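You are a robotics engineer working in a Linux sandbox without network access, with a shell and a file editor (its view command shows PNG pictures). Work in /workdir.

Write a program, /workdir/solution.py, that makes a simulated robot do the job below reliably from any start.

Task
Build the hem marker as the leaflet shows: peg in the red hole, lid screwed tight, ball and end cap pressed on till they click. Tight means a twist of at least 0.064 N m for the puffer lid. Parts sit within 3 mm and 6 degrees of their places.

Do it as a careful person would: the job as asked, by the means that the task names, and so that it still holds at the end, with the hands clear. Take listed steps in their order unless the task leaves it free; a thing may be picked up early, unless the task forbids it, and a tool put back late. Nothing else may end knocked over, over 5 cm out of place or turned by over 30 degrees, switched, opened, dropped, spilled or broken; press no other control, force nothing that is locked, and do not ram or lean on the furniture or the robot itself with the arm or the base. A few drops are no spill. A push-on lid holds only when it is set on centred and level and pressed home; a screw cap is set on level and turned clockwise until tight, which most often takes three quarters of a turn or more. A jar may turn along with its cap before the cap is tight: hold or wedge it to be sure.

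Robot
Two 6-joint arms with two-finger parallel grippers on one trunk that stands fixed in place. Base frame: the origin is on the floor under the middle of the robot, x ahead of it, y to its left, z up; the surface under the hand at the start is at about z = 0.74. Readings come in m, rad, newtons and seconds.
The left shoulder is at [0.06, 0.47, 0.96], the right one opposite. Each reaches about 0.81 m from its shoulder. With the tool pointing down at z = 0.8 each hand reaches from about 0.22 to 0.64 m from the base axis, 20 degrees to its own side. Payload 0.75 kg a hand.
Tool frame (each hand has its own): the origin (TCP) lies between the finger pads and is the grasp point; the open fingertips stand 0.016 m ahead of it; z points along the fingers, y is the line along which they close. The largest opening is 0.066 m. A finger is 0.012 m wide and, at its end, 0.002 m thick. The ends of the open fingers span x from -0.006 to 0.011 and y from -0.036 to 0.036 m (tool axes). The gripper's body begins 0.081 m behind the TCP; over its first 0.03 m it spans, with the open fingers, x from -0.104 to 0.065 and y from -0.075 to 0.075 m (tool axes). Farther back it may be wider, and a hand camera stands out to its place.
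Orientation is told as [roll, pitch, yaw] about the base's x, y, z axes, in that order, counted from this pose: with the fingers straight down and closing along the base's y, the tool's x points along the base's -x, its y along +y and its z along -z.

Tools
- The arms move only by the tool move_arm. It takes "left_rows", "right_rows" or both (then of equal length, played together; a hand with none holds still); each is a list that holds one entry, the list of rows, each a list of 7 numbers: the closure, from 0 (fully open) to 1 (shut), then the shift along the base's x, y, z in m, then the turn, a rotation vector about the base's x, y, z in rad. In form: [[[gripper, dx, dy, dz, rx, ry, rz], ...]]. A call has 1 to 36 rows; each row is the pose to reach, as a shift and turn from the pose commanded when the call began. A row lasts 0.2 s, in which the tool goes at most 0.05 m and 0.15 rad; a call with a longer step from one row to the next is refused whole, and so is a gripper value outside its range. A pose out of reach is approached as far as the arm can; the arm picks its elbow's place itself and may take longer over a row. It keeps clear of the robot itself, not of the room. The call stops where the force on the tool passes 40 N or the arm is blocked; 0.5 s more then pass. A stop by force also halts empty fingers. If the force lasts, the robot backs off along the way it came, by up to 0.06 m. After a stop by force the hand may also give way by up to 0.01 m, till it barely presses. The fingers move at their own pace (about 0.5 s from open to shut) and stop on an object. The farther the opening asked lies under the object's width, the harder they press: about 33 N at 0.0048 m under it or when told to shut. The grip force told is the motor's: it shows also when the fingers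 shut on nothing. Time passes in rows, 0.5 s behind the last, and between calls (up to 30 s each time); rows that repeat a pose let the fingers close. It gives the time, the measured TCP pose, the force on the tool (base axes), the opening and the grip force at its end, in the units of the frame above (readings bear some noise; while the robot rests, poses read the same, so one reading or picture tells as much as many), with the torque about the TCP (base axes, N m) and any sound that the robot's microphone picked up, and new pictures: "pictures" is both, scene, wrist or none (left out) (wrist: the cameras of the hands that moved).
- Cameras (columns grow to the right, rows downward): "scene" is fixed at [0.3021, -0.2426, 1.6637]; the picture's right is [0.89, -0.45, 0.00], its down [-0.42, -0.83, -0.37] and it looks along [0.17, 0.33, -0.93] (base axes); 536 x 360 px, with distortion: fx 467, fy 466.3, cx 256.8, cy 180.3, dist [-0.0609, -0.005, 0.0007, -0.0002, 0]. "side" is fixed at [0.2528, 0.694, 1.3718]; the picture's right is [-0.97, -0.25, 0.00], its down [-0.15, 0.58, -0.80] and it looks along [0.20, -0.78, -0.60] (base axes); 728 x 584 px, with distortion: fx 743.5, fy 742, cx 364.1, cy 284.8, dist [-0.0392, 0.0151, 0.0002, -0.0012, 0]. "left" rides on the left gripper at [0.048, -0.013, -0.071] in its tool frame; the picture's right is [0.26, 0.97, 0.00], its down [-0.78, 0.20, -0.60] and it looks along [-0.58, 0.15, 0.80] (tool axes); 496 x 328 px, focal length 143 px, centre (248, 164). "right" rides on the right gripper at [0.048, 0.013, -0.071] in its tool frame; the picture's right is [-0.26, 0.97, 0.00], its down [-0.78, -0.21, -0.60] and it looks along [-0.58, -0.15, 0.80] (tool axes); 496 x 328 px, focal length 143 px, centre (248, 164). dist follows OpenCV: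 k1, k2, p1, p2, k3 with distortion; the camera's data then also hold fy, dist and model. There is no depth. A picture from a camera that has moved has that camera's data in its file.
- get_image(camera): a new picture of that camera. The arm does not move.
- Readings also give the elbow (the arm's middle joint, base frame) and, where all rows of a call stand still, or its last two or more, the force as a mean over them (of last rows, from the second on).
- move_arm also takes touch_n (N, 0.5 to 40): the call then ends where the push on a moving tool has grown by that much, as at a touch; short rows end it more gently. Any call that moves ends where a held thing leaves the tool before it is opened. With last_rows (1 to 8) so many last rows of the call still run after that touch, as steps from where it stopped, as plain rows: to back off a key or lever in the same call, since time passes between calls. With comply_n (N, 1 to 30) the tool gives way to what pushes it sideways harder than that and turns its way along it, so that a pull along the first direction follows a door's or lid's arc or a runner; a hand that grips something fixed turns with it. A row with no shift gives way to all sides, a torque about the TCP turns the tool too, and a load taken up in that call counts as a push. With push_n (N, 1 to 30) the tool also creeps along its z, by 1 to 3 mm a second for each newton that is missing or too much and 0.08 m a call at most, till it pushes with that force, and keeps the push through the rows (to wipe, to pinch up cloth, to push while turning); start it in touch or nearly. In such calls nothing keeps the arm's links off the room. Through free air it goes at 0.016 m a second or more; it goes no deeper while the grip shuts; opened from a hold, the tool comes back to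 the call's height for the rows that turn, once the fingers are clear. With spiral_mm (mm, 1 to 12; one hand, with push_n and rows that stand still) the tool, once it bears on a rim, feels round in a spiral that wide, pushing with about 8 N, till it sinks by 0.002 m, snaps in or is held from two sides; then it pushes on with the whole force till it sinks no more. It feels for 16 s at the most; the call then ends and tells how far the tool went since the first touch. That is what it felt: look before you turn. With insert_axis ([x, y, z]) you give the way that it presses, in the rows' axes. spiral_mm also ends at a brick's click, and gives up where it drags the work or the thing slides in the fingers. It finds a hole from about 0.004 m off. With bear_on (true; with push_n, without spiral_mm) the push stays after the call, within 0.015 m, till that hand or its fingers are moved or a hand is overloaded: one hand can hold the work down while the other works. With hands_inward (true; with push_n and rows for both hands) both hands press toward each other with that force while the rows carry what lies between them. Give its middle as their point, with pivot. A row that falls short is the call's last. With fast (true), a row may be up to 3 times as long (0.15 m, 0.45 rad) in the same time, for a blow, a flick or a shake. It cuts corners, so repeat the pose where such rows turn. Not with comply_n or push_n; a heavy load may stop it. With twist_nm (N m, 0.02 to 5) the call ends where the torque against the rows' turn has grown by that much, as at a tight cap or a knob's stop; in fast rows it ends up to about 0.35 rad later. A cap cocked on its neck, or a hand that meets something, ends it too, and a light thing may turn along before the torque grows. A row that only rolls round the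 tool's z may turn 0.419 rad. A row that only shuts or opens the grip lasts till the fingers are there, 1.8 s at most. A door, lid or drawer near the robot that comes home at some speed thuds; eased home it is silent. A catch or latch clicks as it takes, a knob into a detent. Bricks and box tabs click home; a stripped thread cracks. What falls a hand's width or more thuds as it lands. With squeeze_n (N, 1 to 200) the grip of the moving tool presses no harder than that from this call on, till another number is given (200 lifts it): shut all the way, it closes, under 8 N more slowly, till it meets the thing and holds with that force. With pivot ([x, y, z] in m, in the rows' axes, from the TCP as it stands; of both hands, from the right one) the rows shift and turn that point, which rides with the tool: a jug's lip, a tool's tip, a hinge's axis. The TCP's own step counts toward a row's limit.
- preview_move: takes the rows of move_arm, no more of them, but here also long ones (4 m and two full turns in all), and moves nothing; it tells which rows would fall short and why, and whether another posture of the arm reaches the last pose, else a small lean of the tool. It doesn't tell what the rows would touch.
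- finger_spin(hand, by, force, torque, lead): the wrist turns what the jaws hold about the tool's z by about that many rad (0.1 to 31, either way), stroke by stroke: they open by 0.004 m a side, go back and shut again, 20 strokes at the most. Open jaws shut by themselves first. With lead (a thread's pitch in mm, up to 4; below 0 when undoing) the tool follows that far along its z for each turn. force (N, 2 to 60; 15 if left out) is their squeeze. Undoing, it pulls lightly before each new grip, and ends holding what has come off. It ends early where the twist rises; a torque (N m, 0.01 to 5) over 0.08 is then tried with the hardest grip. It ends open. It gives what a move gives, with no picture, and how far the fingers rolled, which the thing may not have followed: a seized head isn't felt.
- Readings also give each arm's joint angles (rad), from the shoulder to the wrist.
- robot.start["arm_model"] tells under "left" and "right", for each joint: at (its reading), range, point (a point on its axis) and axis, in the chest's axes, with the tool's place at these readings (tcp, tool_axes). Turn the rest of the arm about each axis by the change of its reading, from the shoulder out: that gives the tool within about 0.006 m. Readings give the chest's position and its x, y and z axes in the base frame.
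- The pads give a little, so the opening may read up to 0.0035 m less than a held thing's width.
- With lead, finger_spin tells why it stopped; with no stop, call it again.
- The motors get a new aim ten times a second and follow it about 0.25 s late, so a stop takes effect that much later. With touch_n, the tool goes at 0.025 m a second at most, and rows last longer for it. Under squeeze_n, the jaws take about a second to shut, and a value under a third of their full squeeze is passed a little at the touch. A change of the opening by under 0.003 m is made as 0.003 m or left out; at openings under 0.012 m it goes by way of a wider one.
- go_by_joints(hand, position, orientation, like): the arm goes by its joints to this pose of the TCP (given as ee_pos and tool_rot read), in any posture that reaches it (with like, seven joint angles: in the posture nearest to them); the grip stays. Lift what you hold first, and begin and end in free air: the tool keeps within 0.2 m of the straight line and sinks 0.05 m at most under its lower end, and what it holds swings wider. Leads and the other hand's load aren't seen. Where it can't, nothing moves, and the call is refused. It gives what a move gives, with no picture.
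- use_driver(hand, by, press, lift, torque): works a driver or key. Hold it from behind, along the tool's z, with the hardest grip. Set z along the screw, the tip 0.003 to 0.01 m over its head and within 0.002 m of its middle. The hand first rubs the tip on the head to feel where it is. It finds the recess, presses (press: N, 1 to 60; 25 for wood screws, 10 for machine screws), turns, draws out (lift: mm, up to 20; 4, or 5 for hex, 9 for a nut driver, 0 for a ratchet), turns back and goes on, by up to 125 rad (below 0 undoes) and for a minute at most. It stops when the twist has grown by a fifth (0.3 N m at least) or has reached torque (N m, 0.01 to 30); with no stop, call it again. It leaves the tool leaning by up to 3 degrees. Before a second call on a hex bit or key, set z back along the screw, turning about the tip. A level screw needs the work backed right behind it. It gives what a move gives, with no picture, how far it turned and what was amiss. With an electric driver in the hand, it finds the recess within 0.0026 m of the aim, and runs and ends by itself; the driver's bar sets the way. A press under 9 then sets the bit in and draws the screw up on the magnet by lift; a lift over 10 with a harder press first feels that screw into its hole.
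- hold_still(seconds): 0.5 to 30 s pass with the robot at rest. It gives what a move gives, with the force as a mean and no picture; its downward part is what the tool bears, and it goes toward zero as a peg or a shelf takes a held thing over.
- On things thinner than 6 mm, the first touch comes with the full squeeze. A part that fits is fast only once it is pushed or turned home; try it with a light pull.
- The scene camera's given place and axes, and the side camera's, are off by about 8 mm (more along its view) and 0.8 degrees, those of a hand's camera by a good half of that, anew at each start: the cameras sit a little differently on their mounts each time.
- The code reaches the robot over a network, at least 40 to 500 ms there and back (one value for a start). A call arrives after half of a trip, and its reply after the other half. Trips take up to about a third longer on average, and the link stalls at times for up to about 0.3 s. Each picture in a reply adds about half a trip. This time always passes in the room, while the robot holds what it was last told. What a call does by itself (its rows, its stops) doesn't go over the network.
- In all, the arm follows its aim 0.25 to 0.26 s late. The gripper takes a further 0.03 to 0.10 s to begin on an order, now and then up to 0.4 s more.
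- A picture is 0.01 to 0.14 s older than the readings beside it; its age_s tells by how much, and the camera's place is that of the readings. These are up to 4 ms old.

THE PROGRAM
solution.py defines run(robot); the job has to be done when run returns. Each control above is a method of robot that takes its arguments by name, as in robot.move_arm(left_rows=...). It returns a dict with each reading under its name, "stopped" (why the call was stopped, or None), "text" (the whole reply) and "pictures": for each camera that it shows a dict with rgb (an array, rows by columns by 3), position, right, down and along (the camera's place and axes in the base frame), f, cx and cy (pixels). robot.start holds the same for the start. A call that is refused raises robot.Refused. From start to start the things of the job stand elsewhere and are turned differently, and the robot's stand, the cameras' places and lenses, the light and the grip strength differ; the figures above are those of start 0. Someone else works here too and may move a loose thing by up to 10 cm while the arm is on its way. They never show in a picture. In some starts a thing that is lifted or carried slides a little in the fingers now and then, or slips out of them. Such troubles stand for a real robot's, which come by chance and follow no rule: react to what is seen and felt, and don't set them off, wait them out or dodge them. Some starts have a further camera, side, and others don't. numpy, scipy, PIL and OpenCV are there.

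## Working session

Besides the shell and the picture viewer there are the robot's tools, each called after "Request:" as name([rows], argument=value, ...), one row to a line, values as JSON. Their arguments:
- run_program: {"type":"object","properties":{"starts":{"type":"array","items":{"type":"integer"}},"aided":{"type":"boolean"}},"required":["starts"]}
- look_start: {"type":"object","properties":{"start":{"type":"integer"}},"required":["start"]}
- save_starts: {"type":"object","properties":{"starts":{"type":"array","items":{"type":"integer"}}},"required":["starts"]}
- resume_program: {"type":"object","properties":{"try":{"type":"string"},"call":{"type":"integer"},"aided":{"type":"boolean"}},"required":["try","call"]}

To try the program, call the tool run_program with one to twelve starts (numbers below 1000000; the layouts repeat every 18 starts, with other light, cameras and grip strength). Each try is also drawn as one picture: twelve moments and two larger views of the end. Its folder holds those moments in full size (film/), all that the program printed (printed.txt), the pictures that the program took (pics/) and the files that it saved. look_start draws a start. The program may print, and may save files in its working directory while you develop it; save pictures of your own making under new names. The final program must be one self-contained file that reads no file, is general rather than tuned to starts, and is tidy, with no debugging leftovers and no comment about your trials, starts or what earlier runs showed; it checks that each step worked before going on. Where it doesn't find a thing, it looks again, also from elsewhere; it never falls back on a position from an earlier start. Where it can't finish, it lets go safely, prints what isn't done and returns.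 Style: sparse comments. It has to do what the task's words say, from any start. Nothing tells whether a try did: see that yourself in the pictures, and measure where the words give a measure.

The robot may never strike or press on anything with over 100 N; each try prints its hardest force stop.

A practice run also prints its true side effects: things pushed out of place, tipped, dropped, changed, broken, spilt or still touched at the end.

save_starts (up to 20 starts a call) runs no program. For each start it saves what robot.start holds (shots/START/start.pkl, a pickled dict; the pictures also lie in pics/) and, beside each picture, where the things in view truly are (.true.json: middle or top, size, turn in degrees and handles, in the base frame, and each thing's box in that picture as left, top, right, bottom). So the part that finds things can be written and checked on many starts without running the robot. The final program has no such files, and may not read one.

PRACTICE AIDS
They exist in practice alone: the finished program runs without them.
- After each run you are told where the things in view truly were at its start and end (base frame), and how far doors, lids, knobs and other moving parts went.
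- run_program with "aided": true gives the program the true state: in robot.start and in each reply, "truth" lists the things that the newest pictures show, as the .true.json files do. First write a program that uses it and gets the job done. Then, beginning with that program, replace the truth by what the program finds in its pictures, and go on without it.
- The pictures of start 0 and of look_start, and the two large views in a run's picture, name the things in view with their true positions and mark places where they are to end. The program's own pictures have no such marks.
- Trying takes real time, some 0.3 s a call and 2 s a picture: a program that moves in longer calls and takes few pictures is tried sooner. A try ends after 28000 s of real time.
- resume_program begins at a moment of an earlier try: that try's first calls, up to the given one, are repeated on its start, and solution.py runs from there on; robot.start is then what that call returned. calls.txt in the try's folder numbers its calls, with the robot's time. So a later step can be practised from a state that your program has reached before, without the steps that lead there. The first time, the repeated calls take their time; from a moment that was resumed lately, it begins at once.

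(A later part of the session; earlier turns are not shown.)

```bash
cd /workdir; cat src/e_belief.py src/f_arm.py src/g_planning.py
```

```text
# ---------------------------------------------------------------- belief

class Node:
    """An uncertain pose, told in its parent's frame."""
    size = 6

    def __init__(self, belief, T, parent=None):
        self.belief, self.T, self.parent = belief, T, parent
        self.slot = belief.enrol(self)

    def move(self, step):
        self.T = nudge(self.T, step)

    def slope(self):
        return np.eye(6)

    def world(self):
        return self.parent.world() @ self.T if self.parent else self.T

    def rides_on(self, other):
        return self is other or bool(self.parent and self.parent.rides_on(other))

    def twist(self, point):
        """How a point of it shifts and turns in the base's axes with each unknown."""
        G = self.parent.twist(point) if self.parent else np.zeros((6, len(self.belief.cover)))
        G[:, self.slot] = lever(self.world(), point) @ self.slope()
        return G

    def play(self, shift, twist, axes=np.eye(3), pivot=None):
        """The ways it may move, given as spreads along and about some axes."""
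        T = self.world()
        spread = np.r_[np.broadcast_to(shift, 3) * MM, np.broadcast_to(twist, 3) * DEG]
        return np.linalg.solve(lever(T, T[:3, 3] if pivot is None else pivot), np.kron(np.eye(2), axes) * spread)

    def loosen(self, play, afresh=False):
        if afresh:
            self.belief.cover[self.slot] = self.belief.cover[:, self.slot] = 0
        self.belief.cover[self.slot, self.slot] += play @ play.T

    def attach(self, parent):
        T, F = self.world(), np.eye(len(self.belief.cover))
        G = self.twist(T[:3, 3]) - (parent.twist(T[:3, 3]) if parent else 0)
        F[self.slot] = np.linalg.solve(lever(T, T[:3, 3]), G)
        self.belief.cover = F @ self.belief.cover @ F.T
        self.parent = parent
        self.put(T)

    def put(self, T):
        self.T = inv(self.parent.world()) @ T if self.parent else T


def lever(T, point):
    """Takes a twist in the frame T to the shift and turn at a point, in the base's axes."""
    L = np.zeros((6, 6))
    L[:3, :3] = L[3:, 3:] = T[:3, :3]
    L[:3, 3:] = skew(T[:3, 3] - point) @ T[:3, :3]
    return L


class Camera(Node):
    def __init__(self, belief, T, shift, twist, parent=None):
        super().__init__(belief, T, parent)
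        self.gain = np.ones(3, np.float32)
        self.loosen(self.play(shift, twist, self.world()[:3, :3]))


class Part(Node):
    def __init__(self, belief, name, kind):
        super().__init__(belief, np.eye(4))
        self.name, self.kind, self.lying = name, kind, kind.rests[:1]
        self.known = self.sure = False

    def placed(self):
        return self.known and (not isinstance(self.parent, Part) or self.parent.placed())

    def centre(self):
        return apply(self.world(), self.kind.bulk.centre)

    def loosen(self, play, afresh=False):
        super().loosen(play * np.r_[np.ones(5), not self.kind.round][:, None], afresh)

    def sliding(self, shift, twist):
        return self.play((shift, shift, 0.1), (0.1, 0.1, twist), pivot=self.centre())


class Hand(Node):
    """Where a tool truly is: the motors' readings corrected for joint offsets, flex, the arm's seat and a wobble."""
    size = 24
    SPREAD = np.r_[20, 20, 25, 55, 35, 35, 0, 4, 5, 15, 15, 15, 5, 5, 5, 9, 9, 9] * 1e-3
    WOBBLE = np.r_[[0.35 * MM] * 3, [0.12 * DEG] * 3]

    def __init__(self, belief, kinematics, q):
        super().__init__(belief, np.eye(4))
        self.kinematics, self.fault, self.q, self.load = kinematics, np.zeros(24), q, kinematics.load(q)
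        self.loosen(np.diag(np.r_[self.SPREAD, self.WOBBLE]))
        self.move(0)

    def move(self, step):
        self.fault = self.fault + step
        self.seat = shifted(turned(np.eye(4), self.fault[15:18], self.kinematics.shoulder), self.fault[12:15])
        self.wobble = nudge(np.eye(4), self.fault[18:])
        self.angles = self.q + self.fault[:6] + self.fault[6:12] * self.load
        self.T = self.tool(self.angles)

    def slope(self):
        J = self.kinematics.jacobian(self.angles)
        seat = lever(frame(self.kinematics.shoulder), self.T[:3, 3])
        return np.c_[np.kron(np.eye(2), self.T[:3, :3].T) @ np.c_[J, J * self.load, seat], np.eye(6)]

    def arrive(self, q, shaken=0.0):
        """Takes new readings. The farther it went, the less is left of the old wobble."""
        keep = np.exp(-norm(q - self.q) / 0.2 - 0.03)
        fade = np.ones(len(self.belief.cover))
        fade[self.slot][18:] = keep
        self.belief.cover *= np.outer(fade, fade)
        self.loosen(np.diag(np.r_[np.zeros(18), self.WOBBLE * np.sqrt(1 - keep ** 2 + shaken ** 2)]))
        self.q, self.load = q, self.kinematics.load(q)
        self.move(self.fault * (fade[self.slot] - 1))

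    def links(self, angles):
        return self.seat @ self.kinematics.links(angles)

    def tool(self, angles):
        return self.links(angles)[..., 6, :, :] @ self.wobble

    def solve(self, T):
        return self.kinematics.solve(inv(self.seat) @ T @ inv(self.wobble))

    def reading(self, angles):
        q = angles - self.fault[:6]
        return q - self.fault[6:12] * self.kinematics.load(q)


class Belief:
    """All uncertain poses with their joint covariance, corrected by pictures."""

    def __init__(self):
        self.nodes, self.cover = [], np.zeros((0, 0))

    def enrol(self, node):
        self.nodes.append(node)
        self.cover = np.pad(self.cover, (0, node.size))
        return slice(len(self.cover) - node.size, len(self.cover))

    def memory(self):
        return self.cover.copy(), [dict(vars(node)) for node in self.nodes]

    def recall(self, memory):
        self.cover = memory[0].copy()
        for node, fields in zip(self.nodes, memory[1]):
            vars(node).update(fields)

    def settle(self, outlines, tolerances, moved):
        """Two steps towards the poses that meet the targets; returns the covariance that would follow."""
        twists = [outline.twist() for outline in outlines]
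        for _ in range(2):
            A, b = np.zeros_like(self.cover), np.zeros(len(moved))
            for outline, G, tolerance in zip(outlines, twists, tolerances):
                H, e = outline.evidence(tolerance)
                A += G.T @ H @ G
                b -= G.T @ e
            cover = np.linalg.solve(np.eye(len(b)) + self.cover @ A, self.cover)
            step = cover @ (b + A @ moved) - moved
            moved += step
            for node in self.nodes:
                node.move(step[node.slot])
        return (cover + cover.T) / 2

    def fit(self, views):
        """Fits all poses to the views, coarsely by colour, then by edges; returns the outlines."""
        moved = np.zeros(len(self.cover))
        outlines = [outline for view in views for outline in view.outlines()]
        radii = np.minimum([2.6 * outline.doubt(self.cover) for outline in outlines], 48)
        if (radii > 4).any():
            while (radii > 4).any():
                for outline, radius in zip(outlines, radii):
                    outline.place(outline.body.world())
                    outline.slide(radius) if radius > 4 else outline.snap(3)
                self.settle(outlines, 0.7 * radii.clip(3), moved)
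                radii = radii / 2.2
            outlines = [outline for view in views for outline in view.outlines()]
        for radius in (3.5, 2.5, 1.5, 1.5):
            for outline in outlines:
                outline.place(outline.body.world())
                outline.snap(radius)
            sound = [outline for outline in outlines if radius > 2 or outline.quality() > 0.3]
            cover = self.settle(sound, [0.6 * radius] * len(sound), moved)
        self.cover = cover
        return outlines


def hunt(views, node, play, count=2000):
    """Searches widely for where a node's outlines fit the colours best; returns that fit."""
    rng, best = np.random.default_rng(0), 0.0
    for reach in (2.2, 1.6, 1.3):
        tries = rng.uniform(-1, 1, (count, play.shape[1])) @ play.T
        tries[0] = 0
        total, weight = np.zeros(count), 6.0
        for outline in [outline for view in views for outline in view.outlines(node)]:
            pick, G = outline.sparse(), outline.twist()[:, node.slot]
            if len(pick):
                T, C = outline.body.world(), outline.view.camera.world()
                twists = tries @ G.T
                arms = outline.X[pick] @ T[:3, :3].T
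                swept = np.cross(twists[:, 3:], arms[:, None])
                X = T[:3, 3] + arms[:, None] + twists[:, :3] + swept + np.cross(twists[:, 3:], swept) / 2
                share = outline.weight[pick] * outline.weight[outline.rim].sum() / outline.weight[pick].sum()
                total += share @ outline.contrast(outline.view.pixels(apply(inv(C), X)), reach, pick)
                weight += share.sum()
        node.move(tries[np.argmax(total)])
        play, count, best = play * 0.3, 400, float(total.max() / weight)
    return best


# ---------------------------------------------------------------- arms

FULL_WIDTH = 66 * MM


class Arm:
    """An arm with its hand and camera. Its joints sag and stick, so the aims lead the wanted angles."""
    SAG = np.array([0, -2.7, -2.5, -6, -6.5, 0]) * 1e-3

    def __init__(self, belief, start, side):
        self.side, self.kinematics = side, Kinematics(start, side)
        self.hand = Hand(belief, self.kinematics, self.kinematics.read(start, side))
        mount = inv(read_pose(start, side)) @ camera_pose(start['pictures'][side])
        self.camera = Camera(belief, mount, 4.5, 0.3, self.hand)
        self.aim, self.width, self.closure = self.hand.q, start[side + '_width'], 0.0
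        self.drift, self.slack, self.way = np.zeros((3, 6))
        self.held = self.grasp = None
        self.home = frame((0.28, 1.04 * self.kinematics.shoulder[1], 1.04), DOWN)

    def band(self, q):
        """The least and the most by which the aim can differ from angles at rest."""
        load = self.kinematics.load(q)
        middle = self.SAG * load + self.drift
        half = np.maximum(np.array([5, 1.5 + 1.4 * abs(load[1]), 6.5, 2.4, 1.3, 5]) * 1e-3 + self.slack, 5e-4)
        return middle - half, middle + half

    def aims_along(self, path):
        q, aim, aims = self.hand.q, self.aim, []
        for goal in map(self.hand.reading, path):
            lo, hi = self.band(goal)
            moves = np.abs(goal - q) > 2e-4
            aim = np.where(moves, goal + np.where(goal > q, hi, lo), np.clip(aim, q + lo, q + hi))
            if not aims:
                aims.append(aim - np.where(moves, goal - q, 0))
            q = np.where(moves, goal, q)
            aims.append(aim)
        return np.array(aims)

    def aims_to_shift(self, shift, point):
        """Aims that shift a point on the hand without asking for a turn, which the motors follow most finely."""
        kinematics, q = self.kinematics, self.hand.q
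        lo, hi = self.band(q)
        slope = (lever(frame(self.hand.T[:3, 3]), point) @ kinematics.jacobian(self.hand.angles))[:3]
        back, asked = np.linalg.inv(kinematics.jacobian(self.aim))[:, :3], np.array(shift, float)
        for _ in range(150):
            aim = self.aim + back @ asked
            asked += 0.6 * (shift - slope @ (np.clip(q, aim - hi, aim - lo) - q))
        steps = 2 + int(norm(shift) / (3 * MM))
        return kinematics.solve(np.array([shifted(kinematics.tool(self.aim), asked * t) for t in ease(steps)]))[0]

    def eased(self, path, pace):
        """Angles for each row along a path, starting and ending gently."""
        path = np.array(path)
        steps = np.linspace(0, len(path) - 1, 25)
        dense = np.array([np.interp(steps, range(len(path)), joint) for joint in path.T]).T
        cost = np.r_[0, np.cumsum(self.stride(dense) + 1e-9)]
        marks = ease(int(1.5 * cost[-1] / pace) + 2) * cost[-1]
        return np.array([np.interp(marks, cost, joint) for joint in dense.T]).T

    def stride(self, angles):
        """The steps between angles as shares of the longest row."""
        T = self.kinematics.tool(angles)
        turning = np.arccos(np.clip(((T[1:, :3, :3] * T[:-1, :3, :3]).sum((1, 2)) - 1) / 2, -1, 1))
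        joints = np.abs(np.diff(angles, axis=0)).max(1)
        return np.max([norm(np.diff(T[:, :3, 3], axis=0)) / 0.048, turning / 0.145, joints / 0.2], axis=0)

    def note(self, reply, driven, free):
        """Takes new readings, and learns from how the joints followed through free air."""
        q, old = self.kinematics.read(reply, self.side), self.hand.q
        if driven and reply['stopped']:
            self.aim = q
        elif driven and free:
            lo, hi = self.band(q)
            asked = np.clip(old, self.aim - hi, self.aim - lo) - old
            way = np.where(np.abs(asked) > 2e-4, np.sign(asked), np.sign(q - old) * (np.abs(q - old) > 1.5e-3))
            miss = (self.aim - q - np.where(way > 0, hi, lo)) * (way != 0)
            reverses = way * self.way < 0
            self.slack = self.slack + 0.15 * way * miss * reverses
            self.drift = self.drift + 0.5 * miss
            self.way = np.where(way != 0, way, self.way)
        self.hand.arrive(q, 0.0 if free else 1.0)
        self.width, self.force = reply[self.side + '_width'], np.array(reply[self.side + '_wrist_force'])

    def hold(self):
        """The grasp as it turned out."""
        return Grasp(inv(self.held.T), self.grasp.width, self.grasp.point, 0.0, self.grasp.fits)

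    def fingers(self, width=None):
        return [(FINGERS[side], frame(EY * side * (self.width if width is None else width) / 2)) for side in (1, -1)]

    def bulks(self, angles=None):
        links = self.hand.links(self.hand.angles if angles is None else angles)
        found = [(PALM, links[6]), (FOREARM, links[2])] + [(bulk, links[6] @ T) for bulk, T in self.fingers()]
        return found + ([(self.held.kind.bulk, links[6] @ self.held.T)] if self.held else [])

    def screens(self, own):
        """The bodies with which it hides things from a camera."""
        links = inv(self.hand.T) @ self.hand.links(self.hand.angles)
        found = [Body(bulk.shape, self.hand, T, False, (1.2 if own else 2.5) * MM) for bulk, T in self.fingers()]
        if not own:
            found += [Body(shape, self.hand, links[k], False, 4 * MM) for shape, k in ((PALM.shape, 6), (FOREARM.shape, 2), (UPPER_ARM, 1))]
        return found

    def strain(self, T):
        """Angles for tool poses and how awkward they are; infinite where out of reach."""
        angles, reach = self.hand.solve(T)
        q, (lo, hi) = angles - self.hand.fault[:6], self.kinematics.limits
        spare = np.minimum(q - lo, hi - q).min(-1)
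        cost = 2 * ramp(reach, 0.52, 0.578) ** 2 + 2 * ramp(q[..., 4], 0.65, 0.22) ** 2 + ramp(spare, 0.4, 0.05) ** 2
        return angles, np.where((reach < 0.578) & (q[..., 4] > 0.22) & (q[..., 4] < 1.95) & (spare > 0.05), cost, np.inf)


def ease(steps):
    t = np.arange(1, steps + 1) / steps
    return t * t * (3 - 2 * t)


# ---------------------------------------------------------------- planning

class Ground:
    """The tables seen from above: where the green top lies, and how high unknown things beside it may stand."""
    CELL, CORNER = 4 * MM, np.array([0.0, -0.9])
    GRID = np.dstack([*(np.mgrid[0:250, 0:450] * CELL + CORNER[:, None, None]), np.full((250, 450), TABLE)])

    def __init__(self, view):
        self.green, self.bare = np.zeros((2,) + self.GRID.shape[:2], bool)
        self.add(view)

    def seen(self, view, image, height=0.0):
        Xc = apply(inv(view.camera.world()), self.GRID + EZ * height)
        uv = view.pixels(Xc)
        return sample(image, uv) * (view.inside(uv, 2) & (Xc[..., 2] > 0.03))

    def add(self, view):
        def patches(colour):
            return cv2.morphologyEx((self.seen(view, view.like(colour)) > 0.5).astype(np.uint8), cv2.MORPH_OPEN, np.ones((5, 5)))

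        _, label, stats, _ = cv2.connectedComponentsWithStats(patches('table') | self.green)
        if len(stats) < 2:
            raise Trouble('the green table is not in view')
        self.green = label == 1 + np.argmax(stats[1:, cv2.CC_STAT_AREA])
        self.bare |= cv2.erode(patches('wood'), np.ones((3, 3))) > 0
        self.top = cv2.fillConvexPoly(np.zeros(label.shape, np.uint8), cv2.convexHull(cv2.findNonZero(self.green.astype(np.uint8))), 1) > 0
        self.inset = distance_transform_edt(self.top) * self.CELL
        x, y = self.GRID[..., 0], self.GRID[..., 1]
        unknown = (y < y[self.top].min()) & (x > x[self.top].min() - 0.03) & ~self.bare
        self.height = TABLE - 2.5 * MM + np.clip(3 * distance_transform_edt(unknown) * self.CELL - 0.02, 0, 0.125)
        self.height[(x < 0.17) & (np.abs(y) < 0.7)] = 0.88
        self.height[x > 0.78] = 1.3

    def cells(self, X):
        return ((X[..., :2] - self.CORNER) / self.CELL + 0.5).astype(int)

    def lookup(self, grid, X):
        cells = self.cells(X)
        return grid.take(np.ravel_multi_index((cells[..., 0], cells[..., 1]), grid.shape, mode='clip'))


class Room:
    """What an arm has to keep clear of."""

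    def __init__(self, ground, bulks):
        self.ground, self.bulks = ground, bulks

    def distance(self, X):
        return np.minimum(X[..., 2] - self.ground.lookup(self.ground.height, X), self.beside(X))

    def beside(self, X):
        flat = X.reshape(-1, 3)
        room = np.full(len(flat), 0.05)
        for bulk, T in self.bulks:
            corners = apply(T, bulk.corners)
            lo, hi = corners.min(0) - bulk.pad, corners.max(0) + bulk.pad
            near = np.nonzero((flat[:, 2] < hi[2]) & (flat[:, 2] > lo[2]))[0]
            for k in (1, 0):
                value = flat[near, k]
                near = near[(value > lo[k]) & (value < hi[k])]
            room[near] = np.minimum(room[near], bulk.distance(apply(inv(T), flat[near])))
        return room.reshape(X.shape[:-1])

    def clearance(self, arm, angles, width, load=None):
        """For each set of angles, how far the hand, its load and the forearm stay from everything."""
        points, margin, out = hand_points(0), HAND_MARGIN, []
        spread = np.r_[np.zeros(len(PALM_SKIN)), np.repeat([0.5, -0.5], len(FINGER_SKIN))]
        if load is not None:
            points, margin, spread = np.vstack([points, load]), *(np.pad(v, (0, len(load))) for v in (margin, spread))
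        margin, width = np.r_[margin, np.full(len(FOREARM_SKIN), 0.01)], np.broadcast_to(width, len(angles))
        for k in range(0, len(angles), 200):
            links = arm.hand.links(angles[k:k + 200]).swapaxes(-1, -2)
            local = points + np.multiply.outer(width[k:k + 200], np.outer(spread, EY))
            X = np.hstack([P @ links[:, j, :3, :3] + links[:, j, 3:, :3] for P, j in ((local, 6), (FOREARM_SKIN, 2))])
            out.append((self.distance(X) - margin).min(1))
        return np.concatenate(out + [np.zeros(0)])

    def judge(self, arm, ways, widths, load=None):
        """The cost of short ways of the tool (..., poses, 4, 4), by reach and by room; widths are per pose."""
        angles, cost = arm.strain(ways)
        steady = (np.abs(np.diff(angles, axis=-2)) < 1.3).all((-1, -2))
        cost = np.where(steady, (cost.max(-1) + cost[..., 0]) / 2, np.inf)
        widths, least = np.broadcast_to(widths, angles.shape[:-1]), np.full(cost.shape, np.inf)
        for k in range(ways.shape[-3]):
            alive = np.isfinite(cost) & (least > 3 * MM)
            least[alive] = np.minimum(least[alive], self.clearance(arm, angles[alive, k], widths[alive, k], load))
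        return np.where(least > 3 * MM, cost + 1.5 * ramp(least, 9 * MM, 3 * MM) ** 2, np.inf)

    def route(self, arm, goal, width):
        """Sets of angles that lead from where the arm is to the goal in straight, free steps."""
        load = apply(arm.held.T, arm.held.kind.skin) if arm.held else None
        ends, rng = np.array([arm.hand.angles, goal]), np.random.default_rng(0)
        tools, room = arm.hand.tool(ends), self.clearance(arm, ends, width, load)
        drawn, cost = arm.strain(np.array([shifted(T @ at(0, 0, -back), EZ * up * MM) for T in tools
                                           for back, up in ((50, 0), (0, 50), (50, 50), (0, 110), (90, 90))]))
        raised = [end - np.eye(6)[1] * lift for end in ends for lift in (0.12, 0.3, 0.5)]
        mixed = ends[0] + (ends[1] - ends[0]) * rng.uniform(0, 1, (30, 6)) + rng.uniform([-.4, -.7, 0, 0, 0, 0], [.4, 0, .6, 0, .3, 0], (30, 6))
        stops = np.vstack([drawn[np.isfinite(cost)], raised, mixed, arm.hand.solve(arm.home)[0]])
        stops = stops[(stops > arm.kinematics.limits[0] + 0.1).all(1) & (stops < arm.kinematics.limits[1] - 0.1).all(1) & (stops[:, 4] < 1.95)]
        stops = np.vstack([ends, stops[self.clearance(arm, stops, width, load) > 10 * MM]])
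        length = norm((stops[:, None] - stops) * (0.55, 0.55, 0.4, 0.2, 0.25, 0.11))
        weight, tried = length + 0.05, set()
        while True:
            total, before = dijkstra(weight, indices=0, return_predecessors=True)
            if np.isinf(total[1]):
                raise Trouble(f'no free way for the {arm.side} arm')
            chain = [1]
            while chain[0]:
                chain.insert(0, before[chain[0]])
            for i, j in [edge for edge in zip(chain, chain[1:]) if edge not in tried]:
                tried |= {(i, j), (j, i)}
                angles = np.linspace(stops[i], stops[j], int(length[i, j] / (10 * MM)) + 3)
                gone = norm(arm.hand.tool(angles)[:, None, :3, 3] - tools[:, :3, 3])
                if (self.clearance(arm, angles, width, load) < (room - 2.5 * MM + 0.12 * gone).min(1).clip(max=10 * MM)).any():
                    weight[i, j] = weight[j, i] = np.inf
                    break
            else:
                return stops[chain]
```

```bash
cd /workdir; cat src/h_workshop.py
```

```text
# ---------------------------------------------------------------- moving and looking

class Workshop:
    """The robot with what it believes of the things on the table."""

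    def __init__(self, robot):
        self.robot, self.belief, start = robot, Belief(), robot.start
        self.arms = [Arm(self.belief, start, side) for side in ('left', 'right')]
        self.cameras = {arm.side: arm.camera for arm in self.arms}
        self.cameras['scene'] = Camera(self.belief, camera_pose(start['pictures']['scene']), 9, 0.7)
        self.lenses = start['pictures']
        self.parts = {name: Part(self.belief, name, kind) for name, kind in make_kinds().items()}
        rule, ball = self.parts['rule'], self.parts['ball']
        rule.lying = [shifted(rule.kind.rest(-EY), EZ * 14 * MM)]
        ball.lying = [ball.kind.rest((-1, 0, 0.35))]
        self.ground, self.views, self.clicks = None, [], 0

    def other(self, arm):
        return self.arms[arm is self.arms[0]]

    def room(self, arm=None, without=()):
        """The surroundings of an arm; with none given, the table and its things alone."""
        bulks = [(part.kind.bulk, part.world()) for part in self.parts.values()
                 if part.placed() and not any(map(part.rides_on, [*without, *(a.hand for a in self.arms)]))]
        return Room(self.ground, bulks + (self.other(arm).bulks() if arm else []))

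    def note(self, reply, driven, free=True):
        for arm in self.arms:
            arm.note(reply, arm is driven, free or arm is not driven)
        self.clicks += 'click' in reply['text']
        return reply

    def play(self, arm, aims, rest=1, free=True, **options):
        """Sends aims as rows, in as many calls as it takes, unless one is stopped."""
        path = [arm.aim]
        for aim, stride in zip(aims, arm.stride(np.vstack([arm.aim, aims]))):
            path += list(np.linspace(path[-1], aim, int(stride) + 2)[1:])
        path = path[1:] + path[-1:] * rest
        while True:
            rows = np.array([offset(arm.kinematics.tool(arm.aim), T) for T in arm.kinematics.tool(path[:36])])
            rows = rows[np.maximum.accumulate(norm(rows[:, 3:])) < 2.2]
            order = {arm.side + '_rows': [[[float(arm.closure), *row] for row in rows.tolist()]]}
            reply = self.robot.move_arm(**order, **options)
            arm.aim, path = path[len(rows) - 1], path[len(rows):]
            if self.note(reply, arm, free)['stopped'] or not path:
                return reply

    def follow(self, arm, path, **options):
        reply = self.play(arm, arm.aims_along(path), **options)
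        if reply['stopped'] and options.get('free', True):
            raise Trouble(f'the {arm.side} arm was stopped: {reply["stopped"]}')
        return reply

    def travel(self, arm, T, width=None, pace=0.75):
        """Goes to a pose by a free way."""
        if width is not None:
            arm.closure = np.clip(1 - width / FULL_WIDTH, 0, 1)
        stops = self.room(arm).route(arm, arm.hand.solve(T)[0], max(arm.width, width or 0))
        self.follow(arm, np.vstack([arm.eased(pair, pace) for pair in zip(stops, stops[1:])]))

    def glide(self, arm, *poses, pace=0.15, **options):
        """Goes through poses in straight lines."""
        paths, start, angles = [], arm.hand.T, arm.hand.angles
        for T in poses:
            line = arm.hand.solve(np.array([blend(start, T, t) for t in np.linspace(0, 1, 7)[1:]]))[0]
            line = np.unwrap(np.vstack([angles, line]), axis=0)
            paths.append(arm.eased(line, pace))
            start, angles = T, line[-1]
        return self.follow(arm, np.vstack(paths), **options)

    def shift(self, arm, by, point=None, **options):
        return self.play(arm, arm.aims_to_shift(by, arm.hand.T[:3, 3] if point is None else point), **options)

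    def grip(self, arm, width, rest=3, **options):
        arm.closure = np.clip(1 - width / FULL_WIDTH, 0, 1)
        return self.play(arm, arm.aim[None], rest, False, **options)

    def park(self, arm):
        if norm(offset(arm.hand.T, arm.home)[:3]) > 0.05 and not arm.held:
            self.travel(arm, arm.home)

    def bodies(self, camera):
        found = [Body(part.kind.shape, part, fitted=bool(part.kind.grasps)) for part in self.parts.values() if part.placed()]
        return found + [body for arm in self.arms for body in arm.screens(arm.camera is camera)]

    def view(self, name):
        table = self.ground.GRID[self.ground.green][::7] if self.ground else Ground.GRID[95:140:2, 175:275:2].reshape(-1, 3)
        return View(self.robot.get_image(camera=name)['pictures'][name], self.cameras[name], self.bodies(self.cameras[name]), table)

    def look(self, *names):
        """Corrects the belief by new pictures, and searches them for what is not where it was."""
        self.views = [self.view(name) for name in names]
        memory = self.belief.memory()
        self.refit()
        lost = [part for part in self.loose() if part.known and self.seen(part)[0] < 0.55 and self.seen(part)[1] > part.kind.bulk.radius * 600]
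        if lost:
            self.belief.recall(memory)
            for part in lost:
                part.known = False
            self.refit()
        self.find_missing()

    def loose(self):
        return [self.parts[name] for name in SEARCH_ORDER if not self.parts[name].parent]

    def refit(self):
        for view in self.views:
            view.bodies = self.bodies(view.camera)
        self.outlines = self.belief.fit(self.views)

    def seen(self, part):
        """How well a part's outlines met the last pictures, and how long they are."""
        mine = [outline for outline in self.outlines if outline.body.node is part]
        weights = np.array([outline.weight.sum() for outline in mine])
        return (weights @ [outline.quality() for outline in mine] / weights.sum(), weights.sum()) if mine else (0.0, 0.0)

    # ---- finding things

    def survey(self):
        for arm in self.arms:
            arm.aim = arm.kinematics.solve(arm.home)[0]
            like = np.zeros(7)
            like[JOINTS] = arm.kinematics.sign * (arm.aim - arm.kinematics.zero)
            self.note(self.robot.go_by_joints(hand=arm.side, position=arm.home[:3, 3].tolist(), orientation=[0, 0, 0], like=like.tolist()), arm, False)
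        self.views = [self.view('scene')]
        self.ground = Ground(self.views[0])
        self.find_leaflet(self.views[0])
        self.find_missing()
        for arm in self.arms:
            for k, T in enumerate(self.lookouts(arm)[:2]):
                self.travel(arm, T)
                if k == 0:
                    self.calibrate(arm)
                self.look(arm.side)
            self.park(arm)
        self.overview()
        self.ground = Ground(self.views[0])
        self.find_leaflet(self.views[0])
        self.locate(self.parts['rule'])
        self.parts['rest'].put(self.parts['rule'].world() @ at(0, 20, 95) @ about(0, np.pi / 2))
        self.parts['rest'].known = True

    def overview(self):
        """Looks from above with the free hands out of the way, and searches anew for what is in doubt."""
        for arm in self.arms:
            self.park(arm)
        for part in self.loose():
            part.known &= part.sure
        self.look('scene')

    def locate(self, part):
        """Looks from the hands for a part that the overview did not show."""
        for arm in self.arms:
            for T in self.lookouts(arm):
                if not (part.known or arm.held):
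                    self.park(self.other(arm))
                    with suppress(Trouble):
                        self.travel(arm, T, FULL_WIDTH)
                        self.look(arm.side)
        if not part.known:
            raise Trouble(f'the {part.name} is not to be seen')

    @staticmethod
    def lookouts(arm):
        side = np.sign(arm.home[1, 3])
        return [frame((x, y * side, z), turn(EZ * yaw * side) @ turn(-EY * lean) @ DOWN) for x, y, z, yaw, lean in (
            (0.36, 0.17, 0.93, -0.3, 0.0), (0.47, 0.24, 0.9, -1.5, 0.3), (0.42, 0.1, 0.9, 0.5, 0.1), (0.42, 0.12, 0.9, -2.2, -0.3))]

    def calibrate(self, arm):
        """Finds how the hand's camera sits from how it shows the fingers."""
        views = []
        for width in (20 * MM, 42 * MM, FULL_WIDTH):
            self.grip(arm, width, 4)
            views.append(self.view(arm.side))
            views[-1].bodies = [Body(shape, arm.hand, T, grow=0) for side, (bulk, T) in zip((1, -1), arm.fingers())
                                for shape in (bulk.shape, screw_holes(side))]
        axes = arm.hand.T[:3, :3]
        hunt(views, arm.camera, arm.camera.play((10, 10, 15), 0, axes), 4000)
        for view in views:
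            view.bodies[0].fitted = view.bodies[2].fitted = False
        hunt(views, arm.camera, arm.camera.play((3, 3, 5), 0, axes), 5000)
        for view in views:
            view.bodies[0].fitted = view.bodies[2].fitted = True
        arm.camera.loosen(arm.camera.play(0.5, 0.25), afresh=True)
        holes = [outline.quality() for outline in self.belief.fit(views) if isinstance(outline.shape[0], Mark)]
        arm.camera.loosen(arm.camera.play((0.3, 0.3, 0.4 if sum(holes) > 3.5 else 3), 0.05, arm.camera.world()[:3, :3]))

    def find_leaflet(self, view):
        leaflet, ground = self.parts['leaflet'], self.ground
        x, y = ground.GRID[..., 0], ground.GRID[..., 1]
        paper = ground.seen(view, view.like('white')) > 0.5
        paper &= (x > x[ground.top].min() + 0.18) & (y > y[ground.top].min()) & (y < y[ground.top].max() - 0.01)
        _, label, stats, _ = cv2.connectedComponentsWithStats(cv2.morphologyEx(paper.astype(np.uint8), cv2.MORPH_CLOSE, np.ones((3, 3))))
        if len(stats) < 2:
            raise Trouble('the leaflet is not in view')
        paper = label == 1 + np.argmax(stats[1:, cv2.CC_STAT_AREA])
        edge = x[np.argmax(paper.sum(1) * ground.CELL > 0.2), 0]
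        ends = np.percentile(y[paper & (np.abs(x - edge - 0.012) < 0.01)], (1, 99))
        leaflet.put(frame((edge, ends.mean(), TABLE)))
        leaflet.known, bodies = True, view.bodies
        view.bodies = [Body(leaflet.kind.shape, leaflet)] + [body for body in bodies if body.node is not leaflet]
        hunt([view], leaflet, leaflet.play((15, 30, 0), (0, 0, 3)))
        view.bodies[0].fitted = False

    def find_missing(self):
        found = [part for part in self.loose() if not part.known and self.find(part, part.lying)]
        if found:
            self.refit()
        for part in found:
            part.sure = self.views[0].camera is self.cameras['scene'] and self.seen(part)[0] > 0.7

    def guesses(self, view, kind, rests):
        """Poses on the table at which a part's outline fits patches of its colour, with how well."""
        like, found = view.like(kind.colour) * view.unexplained(), []
        size = (sum(getattr(piece, 'volume', 0) for piece in kind.shape) ** (1 / 3)) / self.ground.CELL
        eye = view.camera.world()[:3, 3]
        for rest in rests:
            middle = apply(rest, kind.weight_centre)
            top = self.ground.seen(view, like, middle[2] - TABLE) * self.ground.top
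            blobs = cv2.GaussianBlur(top, (0, 0), 0.4 * size) - 0.6 * cv2.GaussianBlur(top, (0, 0), 1.2 * size)
            if kind.bulk.radius > 0.08:
                blobs = cv2.GaussianBlur(top, (0, 0), 1.5 * size) * 3
            peaks = np.argwhere((blobs == cv2.dilate(blobs, np.ones((7, 7)))) & (blobs > max(0.08, 0.45 * blobs.max())))
            turns = 1 if kind.round and abs(rest[2, 2]) > 0.99 else int(np.clip(kind.bulk.radius / (2.2 * MM), 16, 40))
            for i, j in sorted(peaks, key=lambda peak: -blobs[tuple(peak)])[:3]:
                spot = np.r_[self.ground.GRID[i, j, :2], middle[2]]
                scale = view.f[0] / norm(spot - eye)
                for T in frame(spot) @ about(2, np.arange(turns) * 2 * np.pi / turns) @ shifted(rest, -middle):
                    outline = Outline(view, kind.shape, T)
                    score = outline.slide(max(3, scale * (6 * MM + 0.2 * kind.bulk.radius)))
                    if score > 0.1:
                        uv = view.project(spot) + outline.target[0] - outline.uv[0]
                        ray = view.camera.world()[:3, :3] @ np.r_[(uv - view.c) / view.f, 1]
                        found.append((score, shifted(T, eye + ray * (spot[2] - eye[2]) / ray[2] - spot)))
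        return sorted(found, key=lambda guess: -guess[0])

    def find(self, part, rests):
        """Searches the last pictures for a loose part."""
        for view in self.views:
            view.bodies = self.bodies(view.camera)
        guesses, tried = [T for view in self.views for _, T in self.guesses(view, part.kind, rests)[:5]], []
        room, before, part.known = self.room(), part.T, True
        for view in self.views:
            view.bodies = self.bodies(view.camera)
        for T in guesses:
            part.put(T)
            if room.distance(apply(T, part.kind.weight_centre)[None])[0] > 4 * MM:
                tried.append((hunt(self.views, part, part.sliding(6, 9) * (1, 1, 0, 0, 0, 1), 300), part.T))
        score, part.T = max(tried, key=lambda one: one[0], default=(0, before))
        self.score = score
        if score < 0.22:
            part.T, part.known = before, False
            return False
        part.loosen(part.sliding(25, 8), afresh=True)
        if part.name == 'ball':
            part.loosen(part.play(0, 3, pivot=apply(part.world(), part.kind.weight_centre)))
        return True


SEARCH_ORDER = ('foot', 'rule', 'ball', 'puffer', 'slider', 'lid', 'cartridge', 'cap', 'peg')
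```

```bash
cd /workdir; cat src/i_choices.py
```

```text
# ---------------------------------------------------------------- choosing grasps and places

REGRASP = 2.5
STROKE = 50 * DEG
SETTINGS = {'rule': [-EY], 'peg': [EZ, -EX], 'ball': [EZ, (-1, 0, 0.35)]}


class Mate:
    """A part's place on its host, and how deep it goes from where its tip enters."""

    def __init__(self, name, host, home, depth, tip=0, drop=0):
        self.name, self.host, self.home = name, host, home
        self.depth, self.drop, self.tip, self.way = depth * MM, drop * MM, EZ * tip * MM, EZ if tip else -EZ

    def pose(self, out):
        return self.home @ frame(-self.way * out)


MATES = [Mate('rule', 'foot', at(-20, 0, 4), 35),
         Mate('peg', 'rule', at(0, -23.9, 74.1) @ about(0, -np.pi / 2), 24.2, tip=42.3),
         Mate('slider', 'rule', at(0, 0, 78.1), 112.2),
         Mate('puffer', 'slider', at(58.1, 0, 3), 16.3),
         Mate('cartridge', 'puffer', at(0, 0, 3), 40.4, drop=12),
         Mate('lid', 'puffer', at(0, 0, 34.5), 9),
         Mate('ball', 'lid', at(0, 0, 18.3), 9.7),
         Mate('cap', 'rule', at(0, 0, 190.3), 7.7)]


def opening(width):
    return np.minimum(width + 14 * MM, FULL_WIDTH)


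def tools_of(grasps):
    return np.array([g.T for g in grasps]), np.array([g.width for g in grasps]), np.array([g.cost for g in grasps])


class Planner(Workshop):
    def pick_costs(self, arm, part, poses, grasps):
        """The cost of taking up or setting down a part, for each pose and grasp."""
        local, width, extra = tools_of(grasps)
        G = poses[..., None, :, :] @ local
        slant = np.abs(G[..., 2, 1])
        level = slant < 0.2 + 0.65 * part.kind.slants.max()
        cost, G = np.full(level.shape, np.inf), G[level]
        ways = np.stack([G, G @ at(0, 0, -45), G @ at(0, 0, -20), shifted(G, EZ * 0.03)], 1)
        cost[level] = self.room(without=[part]).judge(arm, ways, np.broadcast_to(opening(width), level.shape)[level][:, None])
        return cost + extra + slant

    def fit_costs(self, arm, mate, grasps):
        """The cost of fitting a part, for each turn about its axis and grasp; and the turns."""
        part, host = self.parts[mate.name], self.parts[mate.host].world()
        local, width, extra = tools_of(grasps)
        spins = about(2, np.arange(0, 360, 15 if part.kind.round else 360) * DEG)
        G = spins[:, None] @ local
        last = host @ mate.pose(mate.drop)
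        ways = [last @ G, last @ G @ at(0, 0, -40), host @ mate.pose(mate.depth + 0.02) @ G, host @ mate.pose(mate.depth / 2 + mate.drop) @ G]
        cost = self.room(without=[part]).judge(arm, np.stack(ways, 2), (width + 9 * MM)[:, None])
        lean = np.arccos(np.clip(local[:, :3, 2] @ mate.way, -1, 1))
        return cost + extra + np.where([g.fits for g in grasps], 0.4 * lean, np.inf), spins

    def stroke_costs(self, arm, lid):
        """Tool poses in the middle of a turning stroke, and the cost of each."""
        local, width, extra = tools_of([g for g in lid.kind.grasps if g.cost > 0.1])
        G = (about(2, np.arange(0, 360, 10) * DEG)[:, None] @ local).reshape(-1, 4, 4)
        ways = [lid.world() @ about(2, STROKE * t) @ G for t in (0, 0.5, -0.5)]
        cost = self.room(without=[lid]).judge(arm, np.stack(ways + [ways[1] @ at(0, 0, -35)], 1), width[0] + 9 * MM)
        return ways[0], cost + 0.8 * np.arccos(np.clip(-G[:, 2, 2], -1, 1))

    def leeway(self, part, poses):
        """How far a part stays from other things and from the table's edge, for poses in which it lies alike."""
        ground, taken = self.ground, np.zeros(self.ground.top.shape, np.uint8)
        for bulk, T in self.room(without=[part]).bulks:
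            cv2.fillConvexPoly(taken, cv2.convexHull(ground.cells(apply(T, bulk.corners))[:, ::-1].astype(np.int32)), 1)
        free = np.minimum(distance_transform_edt(taken == 0) * ground.CELL, ground.inset - 0.012)
        skin = part.kind.skin[np.unique(np.floor(apply(poses[0], part.kind.skin)[:, :2] / 0.02), axis=0, return_index=True)[1]]
        corners = part.kind.bulk.corners[ConvexHull(apply(poses[0], part.kind.bulk.corners)[:, :2]).vertices]
        points = np.vstack([skin] + [corners + (np.roll(corners, 1, 0) - corners) * t for t in np.arange(4) / 4])
        return np.concatenate([ground.lookup(free, points @ T[:, :3, :3].swapaxes(1, 2) + T[:, None, :3, 3]).min(1)
                               for T in np.array_split(poses, len(poses) // 2000 + 1)])

    def places(self, part):
        """Where a part might be put: groups of poses that look alike, and what speaks against each."""
        kind, rng, found = part.kind, np.random.default_rng(0), []
        for rest in map(kind.rest, SETTINGS.get(part.name, [EZ])):
            poses = about(2, rng.uniform(0, 2 * np.pi, 3000)) @ shifted(rest, -apply(rest, kind.bulk.centre) * (1, 1, 0))
            poses = shifted(poses, rng.normal((0.42, 0, 0), (0.08, 0.15, 0), (3000, 3)))
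            room = self.leeway(part, poses)
            use = np.nonzero(room > 0.012)[0][:max(12000 // (len(kind.alike(rest)) * len(kind.grasps)), 14)]
            if len(use):
                found.append((np.array([kind.alike(T) for T in poses[use]]), ramp(room[use], 0.03, 0.012) + ramp(kind.steadiness(rest), 0.5, 0.1)))
        return found

    def prospects(self, part, fits):
        """The places with the cost of going on from each, and the cost of finishing by each arm and grasp."""
        places = self.places(part)
        if not places:
            return [], fits
        handle = {arm: np.vstack([self.pick_costs(arm, part, groups, part.kind.grasps).min(1) for groups, _ in places]) for arm in self.arms}
        for _ in range(3):
            value = REGRASP + np.concatenate([cost for _, cost in places]) + np.min([(handle[arm] + fits[arm]).min(1) for arm in self.arms], axis=0)
            fits = {arm: np.minimum(fits[arm], (handle[arm] + value[:, None]).min(0)) for arm in self.arms}
        return list(zip([groups for groups, _ in places], np.split(value, np.cumsum([len(cost) for _, cost in places])))), fits

    def finishing(self, mate):
        return {arm: self.fit_costs(arm, mate, self.parts[mate.name].kind.grasps)[0].min(0) for arm in self.arms}

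    def choose_pick(self, mate):
        """The cheapest arm, pose and grasp with which to begin bringing a part to its place."""
        part = self.parts[mate.name]
        poses = part.kind.alike(part.world())
        picks, fits = {arm: self.pick_costs(arm, part, poses, part.kind.grasps) for arm in self.arms}, self.finishing(mate)
        if min((picks[arm] + fits[arm]).min() for arm in self.arms) > REGRASP + 1.5:
            fits = self.prospects(part, fits)[1]
        arm = min(self.arms, key=lambda arm: (picks[arm] + fits[arm]).min())
        total = picks[arm] + fits[arm]
        k, g = np.unravel_index(total.argmin(), total.shape)
        return total.min(), arm, poses[k], part.kind.grasps[g]

    def choose_place(self, arm, mate):
        """The cost of going on by way of the table with what an arm holds, and the place for that."""
        options = [(np.inf, None)]
        for groups, value in self.prospects(arm.held, self.finishing(mate))[0]:
            total = self.pick_costs(arm, arm.held, groups, [arm.hold()])[..., 0] + np.minimum(value, 50)[:, None]
            options.append((total.min(), groups[np.unravel_index(total.argmin(), total.shape)]))
        return min(options, key=lambda option: option[0])

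    def outlook(self, site, mates):
        """Roughly the cost of the remaining steps with the foot standing at a site."""
        memory, total = self.belief.memory(), 0.0
        self.parts['foot'].put(site)
        for mate in mates:
            part = self.parts[mate.name]
            if part.known and not part.parent:
                ups = np.vstack([part.kind.alike(part.kind.rest(up))[:, 2, :3] for up in SETTINGS.get(part.name, [EZ])])
                grasps = [g for g in part.kind.grasps if ((ups @ g.T[:3, 2] < -0.45) & (np.abs(ups @ g.T[:3, 1]) < 0.2)).any()][::3]
                picks = np.array([self.pick_costs(arm, part, part.kind.alike(part.world(), 9), grasps).min(0) for arm in self.arms])
                fits = np.array([self.fit_costs(arm, mate, grasps)[0].min(0) for arm in self.arms])
                total += min((picks + fits).min(), picks.min() + fits.min() + REGRASP + 1, 25)
            part.parent, part.T, part.known = self.parts[mate.host], mate.home, True
            if part.name == 'lid':
                total += min(*(2 * self.stroke_costs(arm, part)[1].min() for arm in self.arms), 25)
        self.belief.recall(memory)
        return total

    def drags(self, poses):
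        """The cost of dragging the foot between poses in one go, and the arm and grasp for each."""
        foot, xy, yaw = self.parts['foot'], poses[:, :2, 3], np.arctan2(poses[:, 1, 0], poses[:, 0, 0])
        riders = Room(self.ground, [(p.kind.bulk, p.world()) for p in self.parts.values() if p is not foot and p.rides_on(foot)])
        grasps = [g for g in foot.kind.grasps if g.cost < 0.1 and all(
            (riders.beside(apply(foot.world() @ g.T @ at(0, 0, -back), hand_points(width))) - HAND_MARGIN).min() > 3 * MM
            for back, width in ((0, g.width), (0, g.width + 0.02), (25, g.width + 0.02), (45, g.width + 0.02)))]
        handle = np.hstack([self.pick_costs(arm, foot, poses, grasps) for arm in self.arms]) if grasps else np.full((len(poses), 1), np.inf)
        i, j = np.nonzero(np.triu((norm(xy[:, None] - xy) < 0.09) & (np.abs(wrap(yaw[:, None] - yaw)) < 70 * DEG), 1))
        t = np.arange(1, 6)[:, None] / 6
        between = about(2, yaw[i] + t * wrap(yaw[j] - yaw[i]))
        between[..., :3, 3] = poses[i, :3, 3] + t[..., None] * (poses[j, :3, 3] - poses[i, :3, 3])
        room = self.leeway(foot, np.vstack([poses[:1], between.reshape(-1, 4, 4)]))
        least, effort = room[1:].reshape(5, -1).min(0), np.maximum(handle[i], handle[j])
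        cost, means = np.full((2, len(poses), len(poses)), np.inf)
        cost[i, j] = cost[j, i] = np.where(least >= min(room[0], 7 * MM), 1.5 + 0.5 * effort.min(1) + ramp(least, 0.016, 0.007), np.inf)
        means[i, j] = means[j, i] = effort.argmin(1)
        return cost, lambda a, b: (self.arms[int(means[a, b]) // len(grasps)], grasps[int(means[a, b]) % len(grasps)])

    def choose_drag(self, mates, site=None):
        """Where the foot had best stand, and the arm, grasp and goal of the first drag on the way there, if any."""
        foot, rng = self.parts['foot'], np.random.default_rng(0)
        poses = shifted(about(2, rng.uniform(0, 2 * np.pi, 9000)), foot.world()[:3, 3] + rng.normal(size=(9000, 3)) * rng.uniform(0.01, 0.12, (9000, 1)) * (1, 1, 0))
        poses = poses[self.leeway(foot, poses) > 0.011]
        poses = poses[np.sort(np.unique(np.floor(poses[:, :2, [0, 3]].reshape(-1, 4) / (0.25, 0.025, 0.25, 0.025)), axis=0, return_index=True)[1])]
        poses = np.array([foot.world(), foot.world() if site is None else site, *poses[:450]])
        cost, means = self.drags(poses)
        total, before = dijkstra(cost, indices=0, return_predecessors=True)
        best = 1
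        if site is None or np.isinf(total[1]):
            yaw, cup = np.arctan2(poses[:, 1, 0], poses[:, 0, 0]), poses[:, :3] @ (0.038, 0, 0, 1)
            guess = 0.4 * total + np.min([5 * ramp(norm((cup - arm.kinematics.shoulder)[:, :2]), 0.59, 0.69) + 5 * ramp(np.abs(wrap(yaw - mid * DEG)), 0.3, 1.6)
                                          for arm, mid in zip(self.arms, (-180, -105))], axis=0)
            guess += sum(1.5 * ramp(norm((cup - part.centre())[:, :2]), 0.13, 0.06) for part in self.loose() if part is not foot)
            options, guess[:2] = [(self.outlook(poses[0], mates), 0)], np.inf
            while len(options) < 8 and np.isfinite(guess).any():
                k = guess.argmin()
                options.append((1 + 0.7 * total[k] + self.outlook(poses[k], mates), k))
                guess[norm(poses[:, :3, 3] - poses[k, :3, 3]) / 0.05 + np.abs(wrap(yaw - yaw[k])) / 0.5 < 1] = np.inf
            self.score, best = min(options)
        first = best
        while before[first] > 0:
            first = before[first]
        return poses[best], (*means(0, first), poses[first]) if best else None

    def choose_lookout(self, arm, mate, spin):
        """A pose from which the other hand best sees how a held part stands to its host."""
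        eye, part, host, memory = self.other(arm), arm.held, self.parts[mate.host], self.belief.memory()
        tools = [host.world() @ mate.pose(out) @ spin @ inv(part.T) for out in (mate.depth + 2 * MM, mate.depth + 0.02, mate.drop)]
        angles = arm.hand.solve(np.array(tools + [tools[-1] @ at(0, 0, -40)]))[0]
        site = apply(host.world() @ mate.pose(mate.depth), mate.tip)
        room = Room(self.ground, self.room().bulks + [bulk for q in angles for bulk in arm.bulks(q)])
        rng = np.random.default_rng(0)
        yaw, lean, roll = rng.uniform((-np.pi, 0, -np.pi), (np.pi, 1.7, np.pi), (3000, 3)).T
        aside = about(2, np.zeros(3000))
        aside[:, :3, 3] = -rng.uniform((-0.06, -0.03, 0.02), (0.055, 0.03, 0.1), (3000, 3))
        poses = frame(site) @ about(2, yaw) @ about(1, -lean) @ frame(R=DOWN) @ about(2, roll) @ aside
        stances, strain = eye.strain(poses)
        poses, stances, strain = (v[strain < 1.2] for v in (poses, stances, strain))
        free = room.clearance(eye, stances, FULL_WIDTH) > 12 * MM
        arm.hand.arrive(arm.hand.reading(angles[0]))
        for node in (part, host):
            node.loosen(node.play(1.5, 1.5))
        start, options = self.belief.memory(), [(np.inf, None)]
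        for T, q, cost in list(zip(poses[free], stances[free], strain[free]))[:45]:
            eye.hand.arrive(eye.hand.reading(q))
            outlines = [o for a in self.arms for o in Sight(self.lenses[a.side], a.camera, self.bodies(a.camera)).outlines(only=(part, host))]
            for outline in outlines:
                outline.trust = outline.weight * np.where(outline.rim, 1, 0.3)
            G = part.twist(site) - host.twist(site)
            cover = self.belief.settle(outlines, [9] * len(outlines), np.zeros(len(self.belief.cover)))
            options.append((np.log(np.diag(G @ cover @ G.T) @ (1, 1, 1, 3e-4, 3e-4, 3e-4)) + 0.3 * cost, T))
            self.belief.recall(start)
        self.belief.recall(memory)
        return min(options, key=lambda option: option[0])[1]
```

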